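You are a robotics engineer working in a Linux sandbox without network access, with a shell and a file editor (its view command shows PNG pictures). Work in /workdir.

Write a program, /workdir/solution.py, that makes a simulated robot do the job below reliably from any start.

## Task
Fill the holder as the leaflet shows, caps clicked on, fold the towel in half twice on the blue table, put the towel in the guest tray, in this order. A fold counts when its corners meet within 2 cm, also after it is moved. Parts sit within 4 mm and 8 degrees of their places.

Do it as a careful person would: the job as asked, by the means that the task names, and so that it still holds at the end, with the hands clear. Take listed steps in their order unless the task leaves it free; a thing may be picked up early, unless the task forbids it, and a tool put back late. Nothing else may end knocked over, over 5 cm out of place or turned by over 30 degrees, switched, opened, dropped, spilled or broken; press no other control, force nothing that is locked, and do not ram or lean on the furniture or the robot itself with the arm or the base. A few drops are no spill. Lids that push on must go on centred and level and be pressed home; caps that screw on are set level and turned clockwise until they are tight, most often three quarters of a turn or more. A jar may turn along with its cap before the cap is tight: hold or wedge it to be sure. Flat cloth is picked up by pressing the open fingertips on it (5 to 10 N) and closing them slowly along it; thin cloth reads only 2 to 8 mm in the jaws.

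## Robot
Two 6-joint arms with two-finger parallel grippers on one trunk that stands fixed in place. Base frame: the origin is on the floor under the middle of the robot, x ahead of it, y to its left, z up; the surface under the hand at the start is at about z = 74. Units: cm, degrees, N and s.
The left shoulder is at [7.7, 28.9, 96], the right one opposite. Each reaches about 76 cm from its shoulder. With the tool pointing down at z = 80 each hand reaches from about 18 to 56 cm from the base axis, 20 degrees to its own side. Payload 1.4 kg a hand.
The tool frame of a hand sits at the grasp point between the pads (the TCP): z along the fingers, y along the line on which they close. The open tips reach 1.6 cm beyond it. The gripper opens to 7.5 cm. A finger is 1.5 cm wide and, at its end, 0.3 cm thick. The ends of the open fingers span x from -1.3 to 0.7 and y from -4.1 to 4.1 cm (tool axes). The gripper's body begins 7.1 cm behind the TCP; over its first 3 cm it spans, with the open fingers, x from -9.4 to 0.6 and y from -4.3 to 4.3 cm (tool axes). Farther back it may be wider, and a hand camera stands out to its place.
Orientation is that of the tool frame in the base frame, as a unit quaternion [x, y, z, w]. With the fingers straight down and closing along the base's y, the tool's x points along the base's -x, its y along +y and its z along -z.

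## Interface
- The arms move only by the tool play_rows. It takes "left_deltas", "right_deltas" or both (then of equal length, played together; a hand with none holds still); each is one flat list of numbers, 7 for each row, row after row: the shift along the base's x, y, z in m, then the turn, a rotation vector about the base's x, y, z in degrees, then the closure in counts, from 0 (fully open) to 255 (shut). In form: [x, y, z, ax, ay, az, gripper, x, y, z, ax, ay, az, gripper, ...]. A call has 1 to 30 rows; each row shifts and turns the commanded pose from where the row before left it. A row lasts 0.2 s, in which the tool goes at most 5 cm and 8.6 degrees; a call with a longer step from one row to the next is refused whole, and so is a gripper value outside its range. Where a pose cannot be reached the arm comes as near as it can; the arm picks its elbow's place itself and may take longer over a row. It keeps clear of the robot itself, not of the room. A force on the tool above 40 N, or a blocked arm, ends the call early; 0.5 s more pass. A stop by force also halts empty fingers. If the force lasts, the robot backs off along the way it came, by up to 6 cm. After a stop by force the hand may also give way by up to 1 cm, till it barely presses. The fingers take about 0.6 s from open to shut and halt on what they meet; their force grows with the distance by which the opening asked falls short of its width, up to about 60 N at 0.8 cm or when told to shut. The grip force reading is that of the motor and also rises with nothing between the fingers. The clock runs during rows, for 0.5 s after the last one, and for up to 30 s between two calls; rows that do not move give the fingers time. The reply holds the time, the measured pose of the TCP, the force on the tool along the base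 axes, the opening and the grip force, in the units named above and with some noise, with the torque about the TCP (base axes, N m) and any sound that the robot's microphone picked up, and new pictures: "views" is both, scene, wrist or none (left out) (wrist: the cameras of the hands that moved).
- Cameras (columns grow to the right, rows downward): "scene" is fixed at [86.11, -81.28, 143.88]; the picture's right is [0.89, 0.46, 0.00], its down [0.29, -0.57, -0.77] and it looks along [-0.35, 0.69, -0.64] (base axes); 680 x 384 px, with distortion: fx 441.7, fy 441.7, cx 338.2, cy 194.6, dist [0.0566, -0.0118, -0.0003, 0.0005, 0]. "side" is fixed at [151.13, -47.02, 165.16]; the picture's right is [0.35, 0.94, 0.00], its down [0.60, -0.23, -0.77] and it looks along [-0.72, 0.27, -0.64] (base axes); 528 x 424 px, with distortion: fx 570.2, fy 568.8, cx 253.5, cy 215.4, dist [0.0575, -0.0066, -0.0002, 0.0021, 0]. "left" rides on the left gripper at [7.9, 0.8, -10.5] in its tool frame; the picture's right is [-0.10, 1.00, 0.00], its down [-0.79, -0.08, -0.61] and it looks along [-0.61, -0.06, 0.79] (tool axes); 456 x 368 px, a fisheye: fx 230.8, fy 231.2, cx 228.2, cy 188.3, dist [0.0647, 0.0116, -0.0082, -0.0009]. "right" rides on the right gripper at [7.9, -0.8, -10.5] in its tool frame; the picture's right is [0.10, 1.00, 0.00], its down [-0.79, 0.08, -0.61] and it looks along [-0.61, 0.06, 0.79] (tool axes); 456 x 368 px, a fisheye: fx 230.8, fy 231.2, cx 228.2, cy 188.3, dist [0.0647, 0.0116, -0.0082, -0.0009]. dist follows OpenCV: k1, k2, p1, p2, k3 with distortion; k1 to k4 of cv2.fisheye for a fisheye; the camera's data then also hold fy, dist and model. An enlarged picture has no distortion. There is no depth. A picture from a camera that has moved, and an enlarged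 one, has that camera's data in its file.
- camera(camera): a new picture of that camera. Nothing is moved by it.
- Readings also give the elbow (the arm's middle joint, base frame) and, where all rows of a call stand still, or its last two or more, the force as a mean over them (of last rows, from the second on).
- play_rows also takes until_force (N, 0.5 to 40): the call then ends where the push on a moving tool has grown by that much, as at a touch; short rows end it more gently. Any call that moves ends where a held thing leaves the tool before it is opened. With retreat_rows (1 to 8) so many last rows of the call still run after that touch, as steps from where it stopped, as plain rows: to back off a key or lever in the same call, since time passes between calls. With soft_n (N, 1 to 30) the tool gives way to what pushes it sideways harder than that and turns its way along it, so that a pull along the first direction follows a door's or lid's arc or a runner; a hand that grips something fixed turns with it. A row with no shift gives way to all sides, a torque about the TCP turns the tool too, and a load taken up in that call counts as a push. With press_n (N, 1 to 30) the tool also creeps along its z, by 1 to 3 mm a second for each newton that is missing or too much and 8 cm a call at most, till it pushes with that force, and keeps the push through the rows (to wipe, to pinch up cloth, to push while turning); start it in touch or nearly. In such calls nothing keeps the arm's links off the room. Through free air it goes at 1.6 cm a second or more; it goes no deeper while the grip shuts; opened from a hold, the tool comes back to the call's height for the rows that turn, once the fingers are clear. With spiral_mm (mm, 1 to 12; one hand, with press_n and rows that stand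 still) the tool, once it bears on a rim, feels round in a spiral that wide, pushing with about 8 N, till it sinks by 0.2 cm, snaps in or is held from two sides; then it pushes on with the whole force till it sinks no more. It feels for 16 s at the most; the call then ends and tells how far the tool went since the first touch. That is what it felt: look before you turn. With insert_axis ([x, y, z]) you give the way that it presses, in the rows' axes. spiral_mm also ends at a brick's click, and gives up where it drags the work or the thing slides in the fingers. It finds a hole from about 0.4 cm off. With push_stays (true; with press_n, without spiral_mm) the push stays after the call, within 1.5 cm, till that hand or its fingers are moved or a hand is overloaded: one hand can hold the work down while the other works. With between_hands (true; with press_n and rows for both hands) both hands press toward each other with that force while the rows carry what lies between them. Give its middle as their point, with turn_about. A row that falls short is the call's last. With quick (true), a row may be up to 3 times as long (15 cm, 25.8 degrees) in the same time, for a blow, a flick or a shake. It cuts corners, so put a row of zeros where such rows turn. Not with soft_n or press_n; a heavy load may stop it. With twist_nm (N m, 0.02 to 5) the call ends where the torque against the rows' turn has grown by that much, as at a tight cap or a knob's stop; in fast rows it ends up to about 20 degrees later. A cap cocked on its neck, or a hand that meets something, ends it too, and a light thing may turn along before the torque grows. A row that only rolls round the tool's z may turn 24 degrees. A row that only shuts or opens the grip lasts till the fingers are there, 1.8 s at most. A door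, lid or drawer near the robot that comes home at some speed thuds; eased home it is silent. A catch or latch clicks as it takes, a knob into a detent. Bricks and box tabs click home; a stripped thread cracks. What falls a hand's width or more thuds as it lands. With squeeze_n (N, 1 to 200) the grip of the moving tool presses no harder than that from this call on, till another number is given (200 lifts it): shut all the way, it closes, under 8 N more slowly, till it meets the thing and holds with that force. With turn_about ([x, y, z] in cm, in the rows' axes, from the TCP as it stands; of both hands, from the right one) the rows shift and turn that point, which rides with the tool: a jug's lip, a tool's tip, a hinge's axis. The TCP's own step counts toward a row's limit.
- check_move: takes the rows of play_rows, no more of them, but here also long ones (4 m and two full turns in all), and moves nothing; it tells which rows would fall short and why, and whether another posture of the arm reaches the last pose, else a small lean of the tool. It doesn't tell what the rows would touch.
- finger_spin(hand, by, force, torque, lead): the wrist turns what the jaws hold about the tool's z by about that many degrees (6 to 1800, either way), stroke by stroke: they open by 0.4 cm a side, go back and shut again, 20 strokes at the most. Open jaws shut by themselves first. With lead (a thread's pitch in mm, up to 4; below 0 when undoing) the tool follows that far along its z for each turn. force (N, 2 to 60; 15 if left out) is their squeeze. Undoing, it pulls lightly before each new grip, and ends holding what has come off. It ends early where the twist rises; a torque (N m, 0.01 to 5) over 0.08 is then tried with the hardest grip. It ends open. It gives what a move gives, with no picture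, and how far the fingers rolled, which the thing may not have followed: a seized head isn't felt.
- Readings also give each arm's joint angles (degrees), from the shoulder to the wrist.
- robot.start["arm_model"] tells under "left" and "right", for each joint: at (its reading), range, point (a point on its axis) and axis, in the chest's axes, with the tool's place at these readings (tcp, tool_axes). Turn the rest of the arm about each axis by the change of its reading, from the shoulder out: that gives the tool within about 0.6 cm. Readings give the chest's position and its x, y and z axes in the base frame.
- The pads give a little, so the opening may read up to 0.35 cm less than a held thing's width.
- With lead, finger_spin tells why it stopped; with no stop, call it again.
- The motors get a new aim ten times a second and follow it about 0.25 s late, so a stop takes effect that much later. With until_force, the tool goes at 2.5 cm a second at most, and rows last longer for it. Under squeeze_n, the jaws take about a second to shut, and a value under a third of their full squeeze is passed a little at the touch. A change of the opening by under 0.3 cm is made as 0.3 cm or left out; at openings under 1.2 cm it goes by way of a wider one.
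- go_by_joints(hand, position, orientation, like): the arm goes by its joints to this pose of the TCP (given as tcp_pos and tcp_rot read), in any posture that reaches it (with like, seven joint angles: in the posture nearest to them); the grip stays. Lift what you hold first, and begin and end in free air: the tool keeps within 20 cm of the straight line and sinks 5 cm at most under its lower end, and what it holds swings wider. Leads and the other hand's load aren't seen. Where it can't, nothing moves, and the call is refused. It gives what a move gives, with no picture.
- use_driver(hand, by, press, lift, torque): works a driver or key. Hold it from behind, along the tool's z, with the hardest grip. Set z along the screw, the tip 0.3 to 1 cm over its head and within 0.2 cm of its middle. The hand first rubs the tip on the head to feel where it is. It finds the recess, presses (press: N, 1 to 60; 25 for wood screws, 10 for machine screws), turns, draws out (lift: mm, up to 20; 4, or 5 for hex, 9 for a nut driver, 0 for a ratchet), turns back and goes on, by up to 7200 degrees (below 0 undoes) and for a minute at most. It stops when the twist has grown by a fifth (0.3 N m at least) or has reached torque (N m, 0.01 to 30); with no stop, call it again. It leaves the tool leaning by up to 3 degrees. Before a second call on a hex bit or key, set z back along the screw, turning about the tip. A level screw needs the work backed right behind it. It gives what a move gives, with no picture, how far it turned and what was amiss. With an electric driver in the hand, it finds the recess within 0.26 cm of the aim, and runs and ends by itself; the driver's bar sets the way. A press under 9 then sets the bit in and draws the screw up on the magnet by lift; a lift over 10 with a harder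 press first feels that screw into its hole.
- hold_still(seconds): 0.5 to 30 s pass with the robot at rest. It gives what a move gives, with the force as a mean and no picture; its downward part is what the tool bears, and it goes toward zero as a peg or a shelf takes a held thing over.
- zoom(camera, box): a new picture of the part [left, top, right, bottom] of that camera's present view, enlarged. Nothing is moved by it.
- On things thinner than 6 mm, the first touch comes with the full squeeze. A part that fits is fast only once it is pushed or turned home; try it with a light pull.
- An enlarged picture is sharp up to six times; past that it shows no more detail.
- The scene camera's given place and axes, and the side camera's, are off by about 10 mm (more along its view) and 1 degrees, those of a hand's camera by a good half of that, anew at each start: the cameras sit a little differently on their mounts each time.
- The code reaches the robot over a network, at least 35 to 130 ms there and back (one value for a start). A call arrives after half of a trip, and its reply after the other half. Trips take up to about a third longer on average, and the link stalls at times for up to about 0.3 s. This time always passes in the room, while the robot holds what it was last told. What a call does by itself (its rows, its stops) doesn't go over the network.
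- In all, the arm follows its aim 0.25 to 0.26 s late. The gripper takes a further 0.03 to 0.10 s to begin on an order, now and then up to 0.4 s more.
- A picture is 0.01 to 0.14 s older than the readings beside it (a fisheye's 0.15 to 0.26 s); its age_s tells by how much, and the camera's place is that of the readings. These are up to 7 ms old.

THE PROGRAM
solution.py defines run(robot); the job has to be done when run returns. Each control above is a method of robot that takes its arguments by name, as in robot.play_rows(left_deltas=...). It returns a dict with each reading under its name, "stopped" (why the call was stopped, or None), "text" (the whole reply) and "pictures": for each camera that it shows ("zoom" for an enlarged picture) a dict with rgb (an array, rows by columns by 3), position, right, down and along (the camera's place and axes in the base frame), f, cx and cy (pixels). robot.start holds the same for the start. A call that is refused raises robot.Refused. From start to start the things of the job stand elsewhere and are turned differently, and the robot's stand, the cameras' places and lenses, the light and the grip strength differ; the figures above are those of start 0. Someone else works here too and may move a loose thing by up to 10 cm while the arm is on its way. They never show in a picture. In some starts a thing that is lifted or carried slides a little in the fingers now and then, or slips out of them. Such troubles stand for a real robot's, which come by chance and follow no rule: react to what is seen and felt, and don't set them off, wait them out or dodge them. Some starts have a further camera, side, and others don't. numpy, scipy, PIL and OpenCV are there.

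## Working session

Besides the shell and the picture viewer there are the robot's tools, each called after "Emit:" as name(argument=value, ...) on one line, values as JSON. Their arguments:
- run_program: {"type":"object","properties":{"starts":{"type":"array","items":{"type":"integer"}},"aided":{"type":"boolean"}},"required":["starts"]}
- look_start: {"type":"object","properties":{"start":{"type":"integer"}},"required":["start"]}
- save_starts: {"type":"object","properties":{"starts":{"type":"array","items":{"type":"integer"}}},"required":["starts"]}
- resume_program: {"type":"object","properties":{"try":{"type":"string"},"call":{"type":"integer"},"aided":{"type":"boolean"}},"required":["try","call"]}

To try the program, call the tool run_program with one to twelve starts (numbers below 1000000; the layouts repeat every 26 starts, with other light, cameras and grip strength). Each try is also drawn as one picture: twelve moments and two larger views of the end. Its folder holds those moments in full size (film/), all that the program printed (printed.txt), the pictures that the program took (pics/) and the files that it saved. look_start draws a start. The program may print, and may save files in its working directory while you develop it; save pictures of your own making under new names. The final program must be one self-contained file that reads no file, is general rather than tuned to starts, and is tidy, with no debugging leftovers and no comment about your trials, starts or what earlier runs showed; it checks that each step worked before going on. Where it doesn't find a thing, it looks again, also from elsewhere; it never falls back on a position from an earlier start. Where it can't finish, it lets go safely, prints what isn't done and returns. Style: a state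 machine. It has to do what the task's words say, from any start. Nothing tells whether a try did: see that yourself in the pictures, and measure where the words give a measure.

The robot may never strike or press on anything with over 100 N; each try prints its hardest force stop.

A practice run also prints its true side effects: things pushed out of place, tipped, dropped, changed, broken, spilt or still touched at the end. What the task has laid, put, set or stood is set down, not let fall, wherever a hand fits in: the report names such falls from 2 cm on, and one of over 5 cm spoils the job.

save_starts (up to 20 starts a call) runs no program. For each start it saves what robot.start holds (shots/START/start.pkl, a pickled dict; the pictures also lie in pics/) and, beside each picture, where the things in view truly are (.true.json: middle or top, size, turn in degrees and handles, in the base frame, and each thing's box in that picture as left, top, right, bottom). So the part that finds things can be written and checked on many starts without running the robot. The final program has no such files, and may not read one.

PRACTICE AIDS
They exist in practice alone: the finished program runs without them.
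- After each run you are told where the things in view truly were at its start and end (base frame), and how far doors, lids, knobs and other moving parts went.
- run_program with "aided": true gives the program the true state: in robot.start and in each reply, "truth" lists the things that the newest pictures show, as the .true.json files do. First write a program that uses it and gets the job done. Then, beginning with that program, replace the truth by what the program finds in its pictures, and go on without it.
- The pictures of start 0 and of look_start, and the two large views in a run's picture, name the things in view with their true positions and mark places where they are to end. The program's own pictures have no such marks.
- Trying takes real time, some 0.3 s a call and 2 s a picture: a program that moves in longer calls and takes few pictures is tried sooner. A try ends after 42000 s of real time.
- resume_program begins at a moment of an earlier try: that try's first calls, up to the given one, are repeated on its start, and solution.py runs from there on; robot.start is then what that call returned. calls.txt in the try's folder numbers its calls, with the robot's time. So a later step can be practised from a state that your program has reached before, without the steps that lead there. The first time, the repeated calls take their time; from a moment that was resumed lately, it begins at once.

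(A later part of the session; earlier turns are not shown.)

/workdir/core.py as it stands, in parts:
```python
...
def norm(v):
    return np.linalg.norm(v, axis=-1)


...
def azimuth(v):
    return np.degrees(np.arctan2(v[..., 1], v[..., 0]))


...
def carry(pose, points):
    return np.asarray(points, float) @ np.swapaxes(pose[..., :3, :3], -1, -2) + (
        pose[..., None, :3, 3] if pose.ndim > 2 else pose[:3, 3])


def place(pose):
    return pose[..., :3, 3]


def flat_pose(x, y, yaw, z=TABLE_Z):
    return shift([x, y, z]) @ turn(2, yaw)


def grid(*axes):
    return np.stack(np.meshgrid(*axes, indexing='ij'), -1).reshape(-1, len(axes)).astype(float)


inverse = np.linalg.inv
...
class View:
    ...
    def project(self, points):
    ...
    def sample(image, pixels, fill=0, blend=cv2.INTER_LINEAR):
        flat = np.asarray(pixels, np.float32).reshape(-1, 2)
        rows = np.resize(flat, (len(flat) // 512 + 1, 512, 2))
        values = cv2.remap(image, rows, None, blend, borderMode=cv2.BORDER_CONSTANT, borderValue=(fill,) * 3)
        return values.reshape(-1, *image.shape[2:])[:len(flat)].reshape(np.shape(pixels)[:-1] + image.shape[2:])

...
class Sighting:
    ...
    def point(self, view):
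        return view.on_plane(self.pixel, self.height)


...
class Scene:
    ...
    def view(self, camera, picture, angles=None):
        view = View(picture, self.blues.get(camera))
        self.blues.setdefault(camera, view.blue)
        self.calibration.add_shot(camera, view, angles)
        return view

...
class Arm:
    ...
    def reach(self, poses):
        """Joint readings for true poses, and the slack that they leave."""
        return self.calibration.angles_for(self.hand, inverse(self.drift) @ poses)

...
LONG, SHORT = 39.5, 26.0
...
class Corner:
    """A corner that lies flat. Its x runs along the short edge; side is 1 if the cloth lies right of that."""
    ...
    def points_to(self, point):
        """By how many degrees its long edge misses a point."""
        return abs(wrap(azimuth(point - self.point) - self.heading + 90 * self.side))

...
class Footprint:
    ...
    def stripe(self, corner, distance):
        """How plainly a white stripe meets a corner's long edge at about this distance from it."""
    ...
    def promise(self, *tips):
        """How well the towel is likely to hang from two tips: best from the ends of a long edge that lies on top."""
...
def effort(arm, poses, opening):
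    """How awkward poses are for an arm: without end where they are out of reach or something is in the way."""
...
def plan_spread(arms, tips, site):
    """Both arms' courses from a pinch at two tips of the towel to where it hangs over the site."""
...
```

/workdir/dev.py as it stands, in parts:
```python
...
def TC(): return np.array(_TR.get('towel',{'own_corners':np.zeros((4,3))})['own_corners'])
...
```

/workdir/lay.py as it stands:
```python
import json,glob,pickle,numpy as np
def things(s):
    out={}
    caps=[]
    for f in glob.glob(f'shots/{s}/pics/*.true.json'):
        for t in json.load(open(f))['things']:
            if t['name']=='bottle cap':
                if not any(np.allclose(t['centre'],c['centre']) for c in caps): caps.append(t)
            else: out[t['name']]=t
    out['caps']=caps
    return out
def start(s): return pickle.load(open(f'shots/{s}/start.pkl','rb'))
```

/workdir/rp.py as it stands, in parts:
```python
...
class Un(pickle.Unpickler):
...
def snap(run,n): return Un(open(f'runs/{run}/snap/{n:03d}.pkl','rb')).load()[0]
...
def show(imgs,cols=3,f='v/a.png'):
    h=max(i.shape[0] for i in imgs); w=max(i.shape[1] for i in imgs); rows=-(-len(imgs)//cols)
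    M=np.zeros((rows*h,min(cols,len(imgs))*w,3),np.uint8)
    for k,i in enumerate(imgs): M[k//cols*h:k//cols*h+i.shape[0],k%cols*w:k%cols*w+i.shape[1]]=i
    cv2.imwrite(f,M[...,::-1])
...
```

View /workdir/v/a.png

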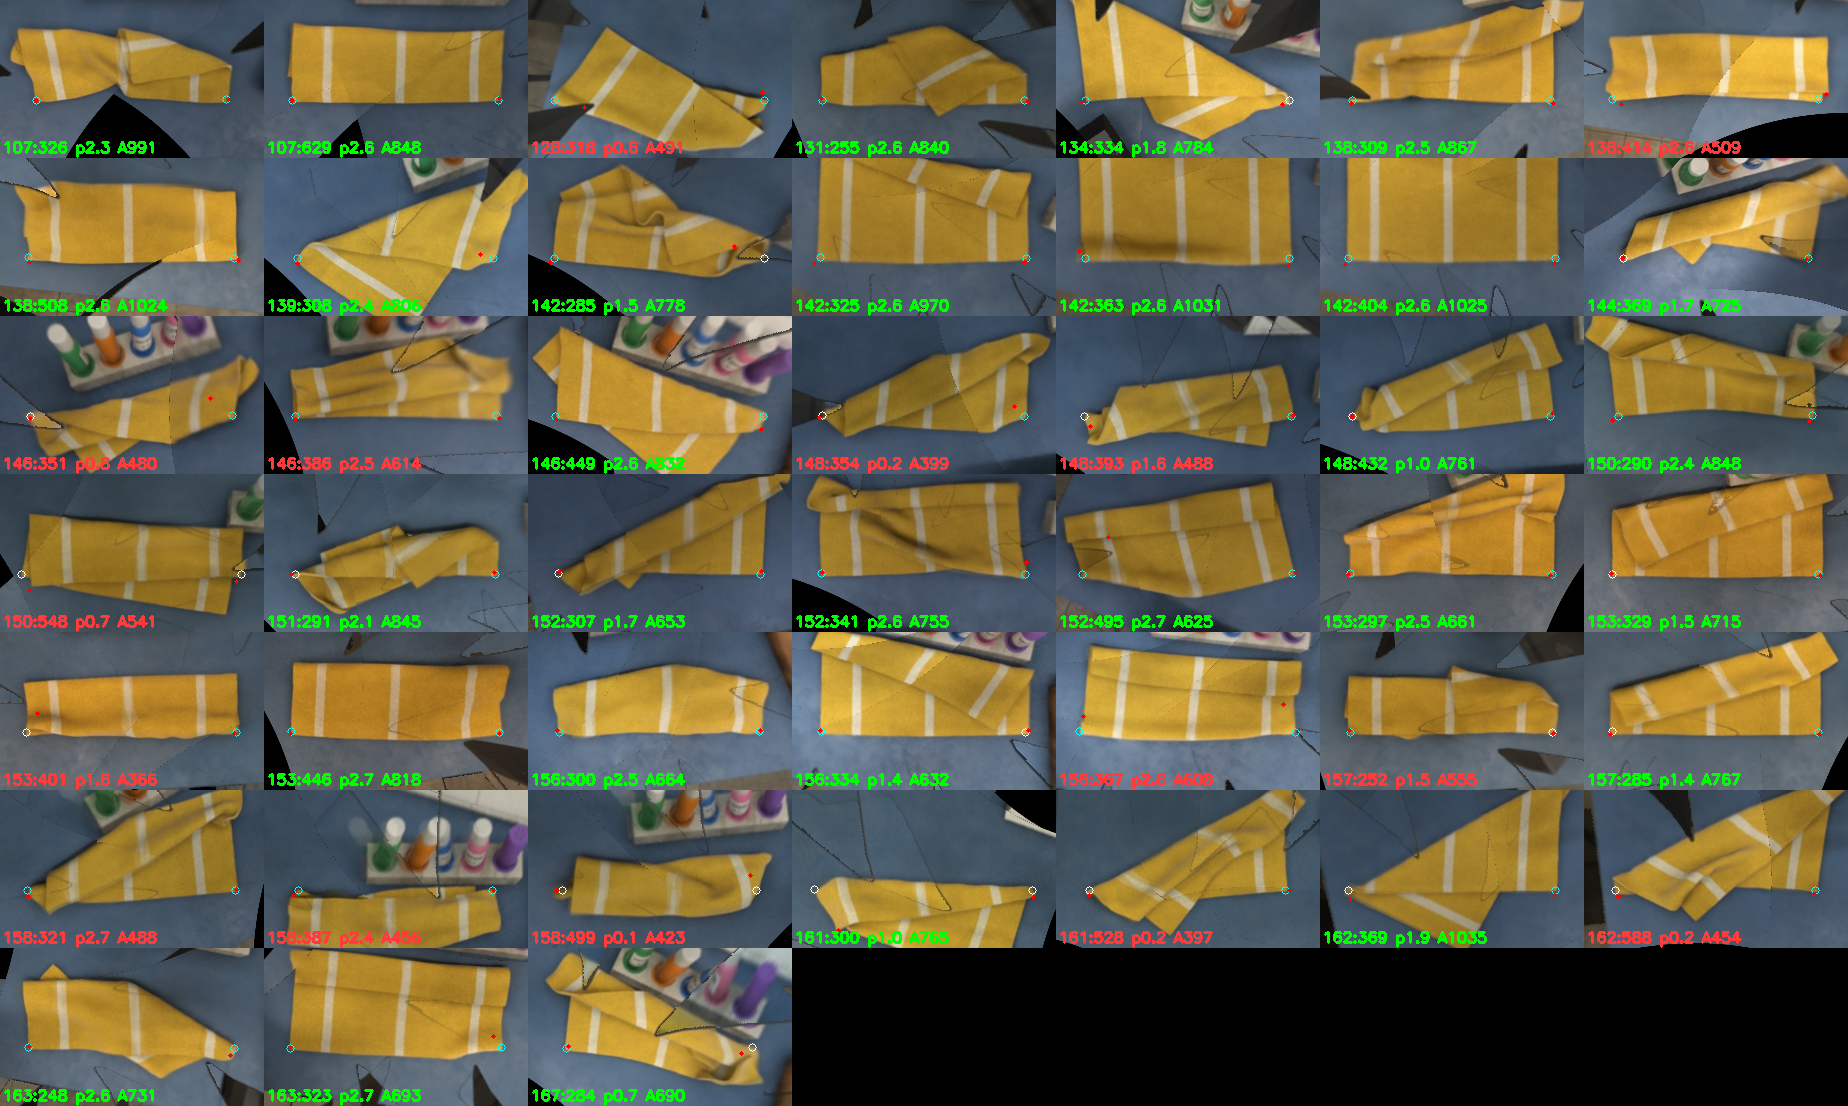

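```bash
cd /workdir && cat > q16.py <<'E'
from rp import *
import re
for a in sys.argv[1:]:
    s,n=a.split(':'); n=int(n); run=os.path.basename(sorted(glob.glob('runs/*_start'+s))[-1]); job=snap(run,n); f=job.towel
    L=open(f'runs/{run}/log.txt').read().split(' call %d real'%n)[0]; TC=np.array(eval(re.findall(r'## view.*?(\[\[.*?\]\])',L)[-1]))
    w=lambda t:'c%d:%.1f%s'%(norm((TC-t.point)[:,:2]).argmin(),norm((TC-t.point)[:,:2]).min(),'*'*int(t.flat)); print(a,job.unfoldings[-4:],job.spread_site[1])
    for p in sorted(combinations(job.tips,2),key=lambda p:-f.promise(*p)):
        d=norm(p[0].point-p[1].point)
        if d>29:
            ex=[(round(t.corner.points_to(o.point)),round(f.stripe(Corner(flat_pose(*t.point[:2],azimuth(o.point-t.point)+90*t.corner.side),t.corner.side),LONG/2-.5),2)) for t,o in(p,p[::-1]) if t.flat]
            print('   ',w(p[0]),w(p[1]),'span %.0f promise %.2f'%(d,f.promise(*p)),ex,plan_spread(job.arms,p,job.spread_site[0]) is not None)
E
python q16.py 151:580 161:528 162:588 157:498 167:461 158:284 152:307
```

```text
151:580 ['shake', 'spread'] 26
    c0:0.6* c1:2.5* span 35 promise 2.24 [(3, 0.62), (28, 0.44)] False
    c1:2.5* c3:0.7* span 44 promise 1.60 [(3, 0.88), (26, 0.0)] False
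    c1:2.5* c3:7.8 span 41 promise 1.20 [(12, 0.62)] False
    c2:0.4* c3:0.7* span 34 promise -0.02 [(9, 0.06), (51, 0.25)] True
161:528 ['shake', 'spread'] 26
    c1:3.0 c0:0.6* span 36 promise 1.38 [(7, 0.69)] False
    c1:3.0 c3:1.0 span 45 promise 1.23 [] False
    c1:6.0 c3:1.0 span 42 promise 0.91 [] False
    c1:6.0 c0:0.6* span 36 promise 0.72 [(1, 0.88)] False
    c2:0.7* c3:1.0 span 37 promise 0.20 [(5, 0.06)] True
162:588 ['shake', 'spread'] 26
    c3:0.7* c2:2.0 span 39 promise 2.16 [(1, 1.0)] False
    c2:2.0 c0:1.3 span 49 promise 1.32 [] False
    c1:0.9* c0:1.3 span 38 promise 0.23 [(5, 0.31)] True
157:498 ['shake', 'spread'] 22
    c2:0.3 c0:1.3 span 48 promise 1.21 [] True
    c2:5.5 c0:1.3 span 45 promise 1.10 [] True
    c1:0.5* c0:1.3 span 37 promise 0.14 [(13, 0.25)] True
    c2:0.3 c3:0.6* span 36 promise -0.11 [(9, 0.44)] True
    c2:5.5 c3:0.6* span 31 promise -0.62 [(14, 0.38)] True
167:461 ['shake', 'spread'] 22
    c1:0.3* c3:1.3 span 47 promise 1.48 [(32, 0.06)] True
    c0:5.8* c1:0.3* span 41 promise 1.32 [(25, 1.0), (19, 1.0)] True
    c2:0.4 c3:1.3 span 37 promise 0.54 [] True
158:284 ['shake', 'spread'] 22
    c3:0.7 c1:0.4* span 46 promise 1.50 [(29, 0.0)] True
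    c3:0.7 c1:8.8* span 41 promise 1.24 [(16, 0.88)] True
    c1:8.8* c0:0.3* span 33 promise -0.05 [(14, 0.12), (1, 0.0)] True
    c1:0.4* c0:0.3* span 33 promise -0.07 [(4, 0.19), (15, 0.06)] True
    c3:0.7 c2:0.2 span 32 promise -0.16 [] True
152:307 ['shake', 'spread'] 24
    c1:0.5* c0:0.5 span 38 promise 1.75 [(1, 0.75)] True
    c2:0.9 c0:0.5 span 48 promise 1.29 [] False
    c2:0.9 c3:0.4 span 38 promise 0.57 [] False
```

```bash
cd /workdir && cat > q17.py <<'E'
from rp import *
for a in sys.argv[1:]:
    s,n=a.split(':'); n=int(n); run=os.path.basename(sorted(glob.glob('runs/*_start'+s))[-1]); job=snap(run,n); f=job.towel; site=job.spread_site[0]
    p=max((p for p in combinations(job.tips,2)),key=lambda p:f.promise(*p)); print(a,'site',place(site),azimuth(site[:3,0]).round(),'holder',place(job.scene.holder))
    h0=core.hanging_course
    def h(arm,facing,frames,give,pinches,opening):
        c=h0(arm,facing,frames,give,pinches,opening); e=effort(arm,c.options,opening); sl=arm.reach(c.options)[1]
        if arm.hand=='right': print('  ',place(pinches[0]),facing,'%.1f'%c.cost,e.min(1).round(1),sl.max(1).round())
        return c
    core.hanging_course=h; plan_spread(job.arms,p,site); core.hanging_course=h0
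E
python q17.py 161:528 162:588 151:580 | awk 'NR%2==1 || /site/'
```

```text
161:528 site [33.12 21.58 74.  ] 16.0 holder [ 57.63 -11.5   74.  ]
   [63.75  9.89 74.  ] 0 inf [inf 1.9 0.8 0.8 0.8 0.8 0.8 0.8] [18. 21. 25. 31. 38. 48. 57. 56.]
   [63.75  9.89 74.  ] 0 inf [inf 3.  0.9 0.8 0.8 0.8 0.8 0.8] [13. 15. 19. 31. 38. 48. 57. 56.]
162:588 site [33.81 20.71 74.  ] 16.0 holder [ 58.15 -12.49  74.  ]
   [63.36 12.91 74.  ] 0 inf [inf 2.6 0.8 0.8 0.8 0.8 0.8 0.8] [15. 18. 21. 26. 34. 46. 57. 57.]
   [63.36 12.91 74.  ] 0 inf [inf 4.2 0.9 0.8 0.8 0.8 0.8 0.8] [13. 17. 20. 26. 34. 46. 57. 57.]
151:580 site [29.62 25.78 74.  ] 16.0 holder [52.02 -7.29 74.  ]
   [59.06 16.62 74.  ] 0 inf [inf 2.1 0.8 0.8 0.8 0.8 0.8 0.8] [14. 16. 17. 19. 28. 40. 51. 58.]
   [59.06 16.62 74.  ] 0 inf [inf 2.2 0.8 0.8 0.8 0.8 0.8 0.8] [16. 19. 21. 19. 28. 40. 51. 58.]
   [60.79 16.98 74.  ] 0 inf [inf 5.9 1.  0.8 0.8 0.8 0.8 0.8] [10. 13. 15. 19. 28. 40. 51. 58.]
```

```bash
cd /workdir && for r in runs/062*; do awk -v r=${r: -3} '/^== fold_lengthwise/{if(s)print r,s; s=""} /sight_corner/&&f{s=s" S"$5 substr($0,index($0,"{"))} /^==/{f=($2=="fold_lengthwise")} /lower ##/{s=s" L"substr($0,index($0,"score")+6)} /## box/&&s{s=s" "$0; print r,s; s=""}' $r/log.txt; done | sed 's/moved//g; s/  */ /g; s/\[ /[/g; s/, 0\.[0-9]\]/]/g; s/[0-3]: //g'
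```

```text
150 S327 camera left sight_corner>_look2>look S0.94{[-1.0, -0.1]} S331 camera right sight_corner>_look2>look S0.98{[-0.8, -0.6]} L0.88 [2.9 1.4 -12. ] {[0.4, -1.7]} L0.85 [1.6 0.6 0. ] {[0.5, -0.2]}
150 S367 camera left sight_corner>_look2>look S0.95{[-1.0, 0.0]} S371 camera right sight_corner>_look2>look S1.00{[-0.5, -0.4]} L0.99 [2.4 0.6 -3. ] {[-0.8, -0.1]} L0.97 [0.7 0.6 -1. ] {[-0.7, -0.6]} L0.99 [-0.1 0. 0. ] {[-0.7, -0.1]} L0.98 [-0.2 0.6 -2. ] {[-0.4, -0.0]} ## box [13. 40.7] tray -58.4
151 S329 camera left sight_corner>_look2>look S0.99{[0.5, -0.1]} S334 camera right sight_corner>_look2>look S0.98{[0.6, -0.4]} L0.98 [1.1 -0.3 -1. ] {[0.6, 0.2]} L0.98 [1.2 0.1 0. ] {[1.0, -0.3]} L0.98 [-0.1 -0.1 1. ] {[0.7, 0.3]} L0.98 [0.4 -0.5 3. ] {[0.7, -0.7]} ## box [13.3 40.7] tray -59.9
152 S375 camera left sight_corner>_look2>look S0.99{[3.2, -1.1]} S380 camera right sight_corner>_look2>look S0.92{[1.9, 0.5]} L0.50 [6.5 0.5 4. ] {[3.8, -1.3, 8.9], [4.6, -1.2]} L0.71 [6.5 1.7 -23. ] {[3.2, 0.4, 9.8], [3.9, -0.6]}
152 S416 camera left sight_corner>_look2>look S0.97{[2.8, -0.6]} S421 camera right sight_corner>_look2>look S0.95{[3.3, -0.2]} L0.70 [6.4 0.1 18. ] {[3.6, -2.3], [2.7, -1.3, 8.9]} L0.47 [6.5 0.6 -6. ] {[4.7, -1.4, 8.5]}
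152 S458 camera left sight_corner>_look2>look S0.99{[3.5, -1.2]} S463 camera right sight_corner>_look2>look S0.86{[3.1, -0.1]} 
152 S532 camera left sight_corner>_look2>look S1.00{[0.6, -0.7]} S537 camera right sight_corner>_look2>look S0.75{[0.5, 0.0]} L0.97 [2.5 0.6 -4. ] {[0.7, -0.4]} L0.99 [-0.1 0.8 -4. ] {[0.6, 0.1]} L0.98 [0. 0.1 -1. ] {[0.7, -0.5]} L1.01 [0.1 -0.2 1. ] {[0.5, -0.0]} ## box [13.5 40.6] tray -48.5
153 S362 camera left sight_corner>_look2>look S0.91{[3.0, -1.2]} S366 camera right sight_corner>_look2>look S0.87{[-0.1, 0.1]} L0.82 [4.3 1.6 -4. ] {[1.2, -0.1]} L0.85 [2.5 1.5 -2. ] {[3.0, -0.6]} L0.91 [-0.6 0.4 -5. ] {[1.9, -0.3]} L0.90 [0. -0.1 -0. ] {[3.0, -0.8]} ## box [11.8 40.4] tray -46.6
153 S478 camera left sight_corner>_look2>look S0.90{[0.3, 0.2]} S482 camera right sight_corner>_look2>look S1.00{[0.2, -0.7]} L0.99 [2.3 0.6 -3. ] {[0.2, 0.3]} L0.99 [0.3 0.6 -3. ] {[0.5, -0.8]} L1.01 [0.1 0. -1. ] {[0.1, 0.3]} L0.99 [0. 0. 1.] {[0.5, -0.8]} ## box [13.7 40.7] tray -46.2
156 S402 camera left sight_corner>_look2>look S0.99{[0.9, -0.2]} S406 camera right sight_corner>_look2>look S0.91{[0.8, -0.2]} L1.00 [1.5 1.5 -3. ] {[0.7, -0.0]} L1.01 [1.2 1.1 1. ] {[0.7, -0.3]} L1.00 [0. -0.2 0. ] {[0.8, 0.1]} L0.99 [-0.2 -0.1 0. ] {[1.0, -0.3]} ## box [13. 40.2] tray -50.5
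157 S321 camera left sight_corner>_look2>look S0.93{[0.1, -0.3, 1.0]} S325 camera right sight_corner>_look2>look S1.00{[0.4, -0.4]} L0.98 [1.5 0.9 -3. ] {[-0.2, -0.2]} L0.99 [0.8 0.8 0. ] {[0.0, -0.5]} L1.00 [-0.1 0. 0. ] {[-0.1, -0.2]} L0.98 [0. 0. 2.] {[0.1, -0.5]} ## box [13. 40.1] tray -54.9
161 S336 camera left sight_corner>_look2>look S0.92{[0.2, -0.5]} S341 camera right sight_corner>_look2>look S0.97{[0.1, -0.0]} L0.97 [1.8 0.3 -4. ] {[0.2, -0.6]} L0.99 [0.1 0.1 1. ] {[0.1, 0.1]} L0.98 [0.1 0.1 -2. ] {[0.1, -0.7]} L1.00 [0. 0. 3.] {[0.1, 0.1]} ## box [13.2 40.7] tray -58.7
162 S406 camera left sight_corner>_look2>look S0.98{[-0.6, 0.8]} S410 camera right sight_corner>_look2>look S0.99{[-0.5, -0.6]} L0.97 [-0.5 -0.6 1. ] {[-0.6, 0.1]} L0.98 [1.5 -0.7 5. ] {[-0.4, -0.8]} L0.98 [0. -0.2 0. ] {[-0.6, 0.4]} L0.99 [0.1 0. 2. ] {[-0.5, -0.8]} ## box [13.3 41.4] tray -68.0
163 S282 camera left sight_corner>_look2>look S0.99{[0.2, -0.5]} S287 camera right sight_corner>_look2>look S0.76{[1.6, -1.2]} 
163 S296 camera left sight_corner>_look2>look S1.00{[0.3, -0.4]} S301 camera right sight_corner>_look2>look S0.82{[1.6, -1.1]} 
163 S311 camera left sight_corner>_look2>look S0.99{[0.4, -0.4]} S316 camera right sight_corner>_look2>look S0.83{[1.8, -1.1]} 
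163 S358 camera left sight_corner>_look2>look S0.92{[0.2, -0.0]} S364 camera right sight_corner>_look2>look S1.00{[0.3, -0.0]} S372 camera left sight_corner>_look2>look S0.91{[0.5, 0.3]} 
163 S392 camera left sight_corner>_look2>look S0.98{[0.3, -0.4]} S397 camera right sight_corner>_look2>look S0.93{[0.1, -0.0]} L0.99 [1.6 2.5 -5. ] {[0.4, -0.2]} L0.99 [-0.2 1.3 -1. ] {[0.1, -0.4]} L1.00 [-0.1 0. -1. ] {[0.5, -0.3]} L0.98 [-0.2 0. 1. ] {[0.3, -0.3]} ## box [13.1 40.3] tray -60.4
167 S319 camera left sight_corner>_look2>look S1.02{[0.8, -0.7]} S323 camera right sight_corner>_look2>look S0.72{[3.7, -2.5], [0.7, 0.2]} L1.01 [0. 0.5 -1. ] {[0.7, -0.6]} L1.02 [-0.2 0.1 0. ] {[0.7, -0.0]} L1.02 [0. 0. -1.] {[0.7, -0.6]} L1.02 [-0.2 0.1 -1. ] {[0.8, 0.2]} ## box [13. 40.5] tray -49.0
```

```bash
cd /workdir && cat > q18.py <<'E'
from rp import *
ims=[]
for f in sorted(glob.glob('runs/%s*/snap/look*.pkl'%sys.argv[1])):
    name,c,v,TC=Un(open(f,'rb')).load()
    if name not in sys.argv[2].split(','): continue
    sp=norm((TC[:,None]-TC)[...,:2]).max()
    if not float(sys.argv[3])<=sp<=float(sys.argv[4]): continue
    loc=carry(inverse(c.pose),v.eye)*(1,c.side,1)
    if len(sys.argv)>5 and (loc[1]>5)!=(sys.argv[5]=='o'): continue
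    k=.11; ys=np.arange(-25,6,k); P=carry(c.pose,grid(np.arange(19,-6,-k),ys*c.side,[1.5])).reshape(-1,len(ys),3); im=v.sample(v.image,v.project(P)).astype(np.uint8).copy()
    for t in carry(inverse(c.pose),TC): cv2.circle(im,(int((t[1]*c.side+25)/k),int((19-t[0])/k)),2,(255,0,0),-1)
    cv2.putText(im,'%s:%s %.1f'%(f.split('start')[1][:3],f[-7:-4],sp),(2,14),0,.5,(0,255,0),2); ims.append(im)
show(ims,6); print(len(ims))
E
python q18.py 062 cycle 4.5 99 o
```

```text
8
```

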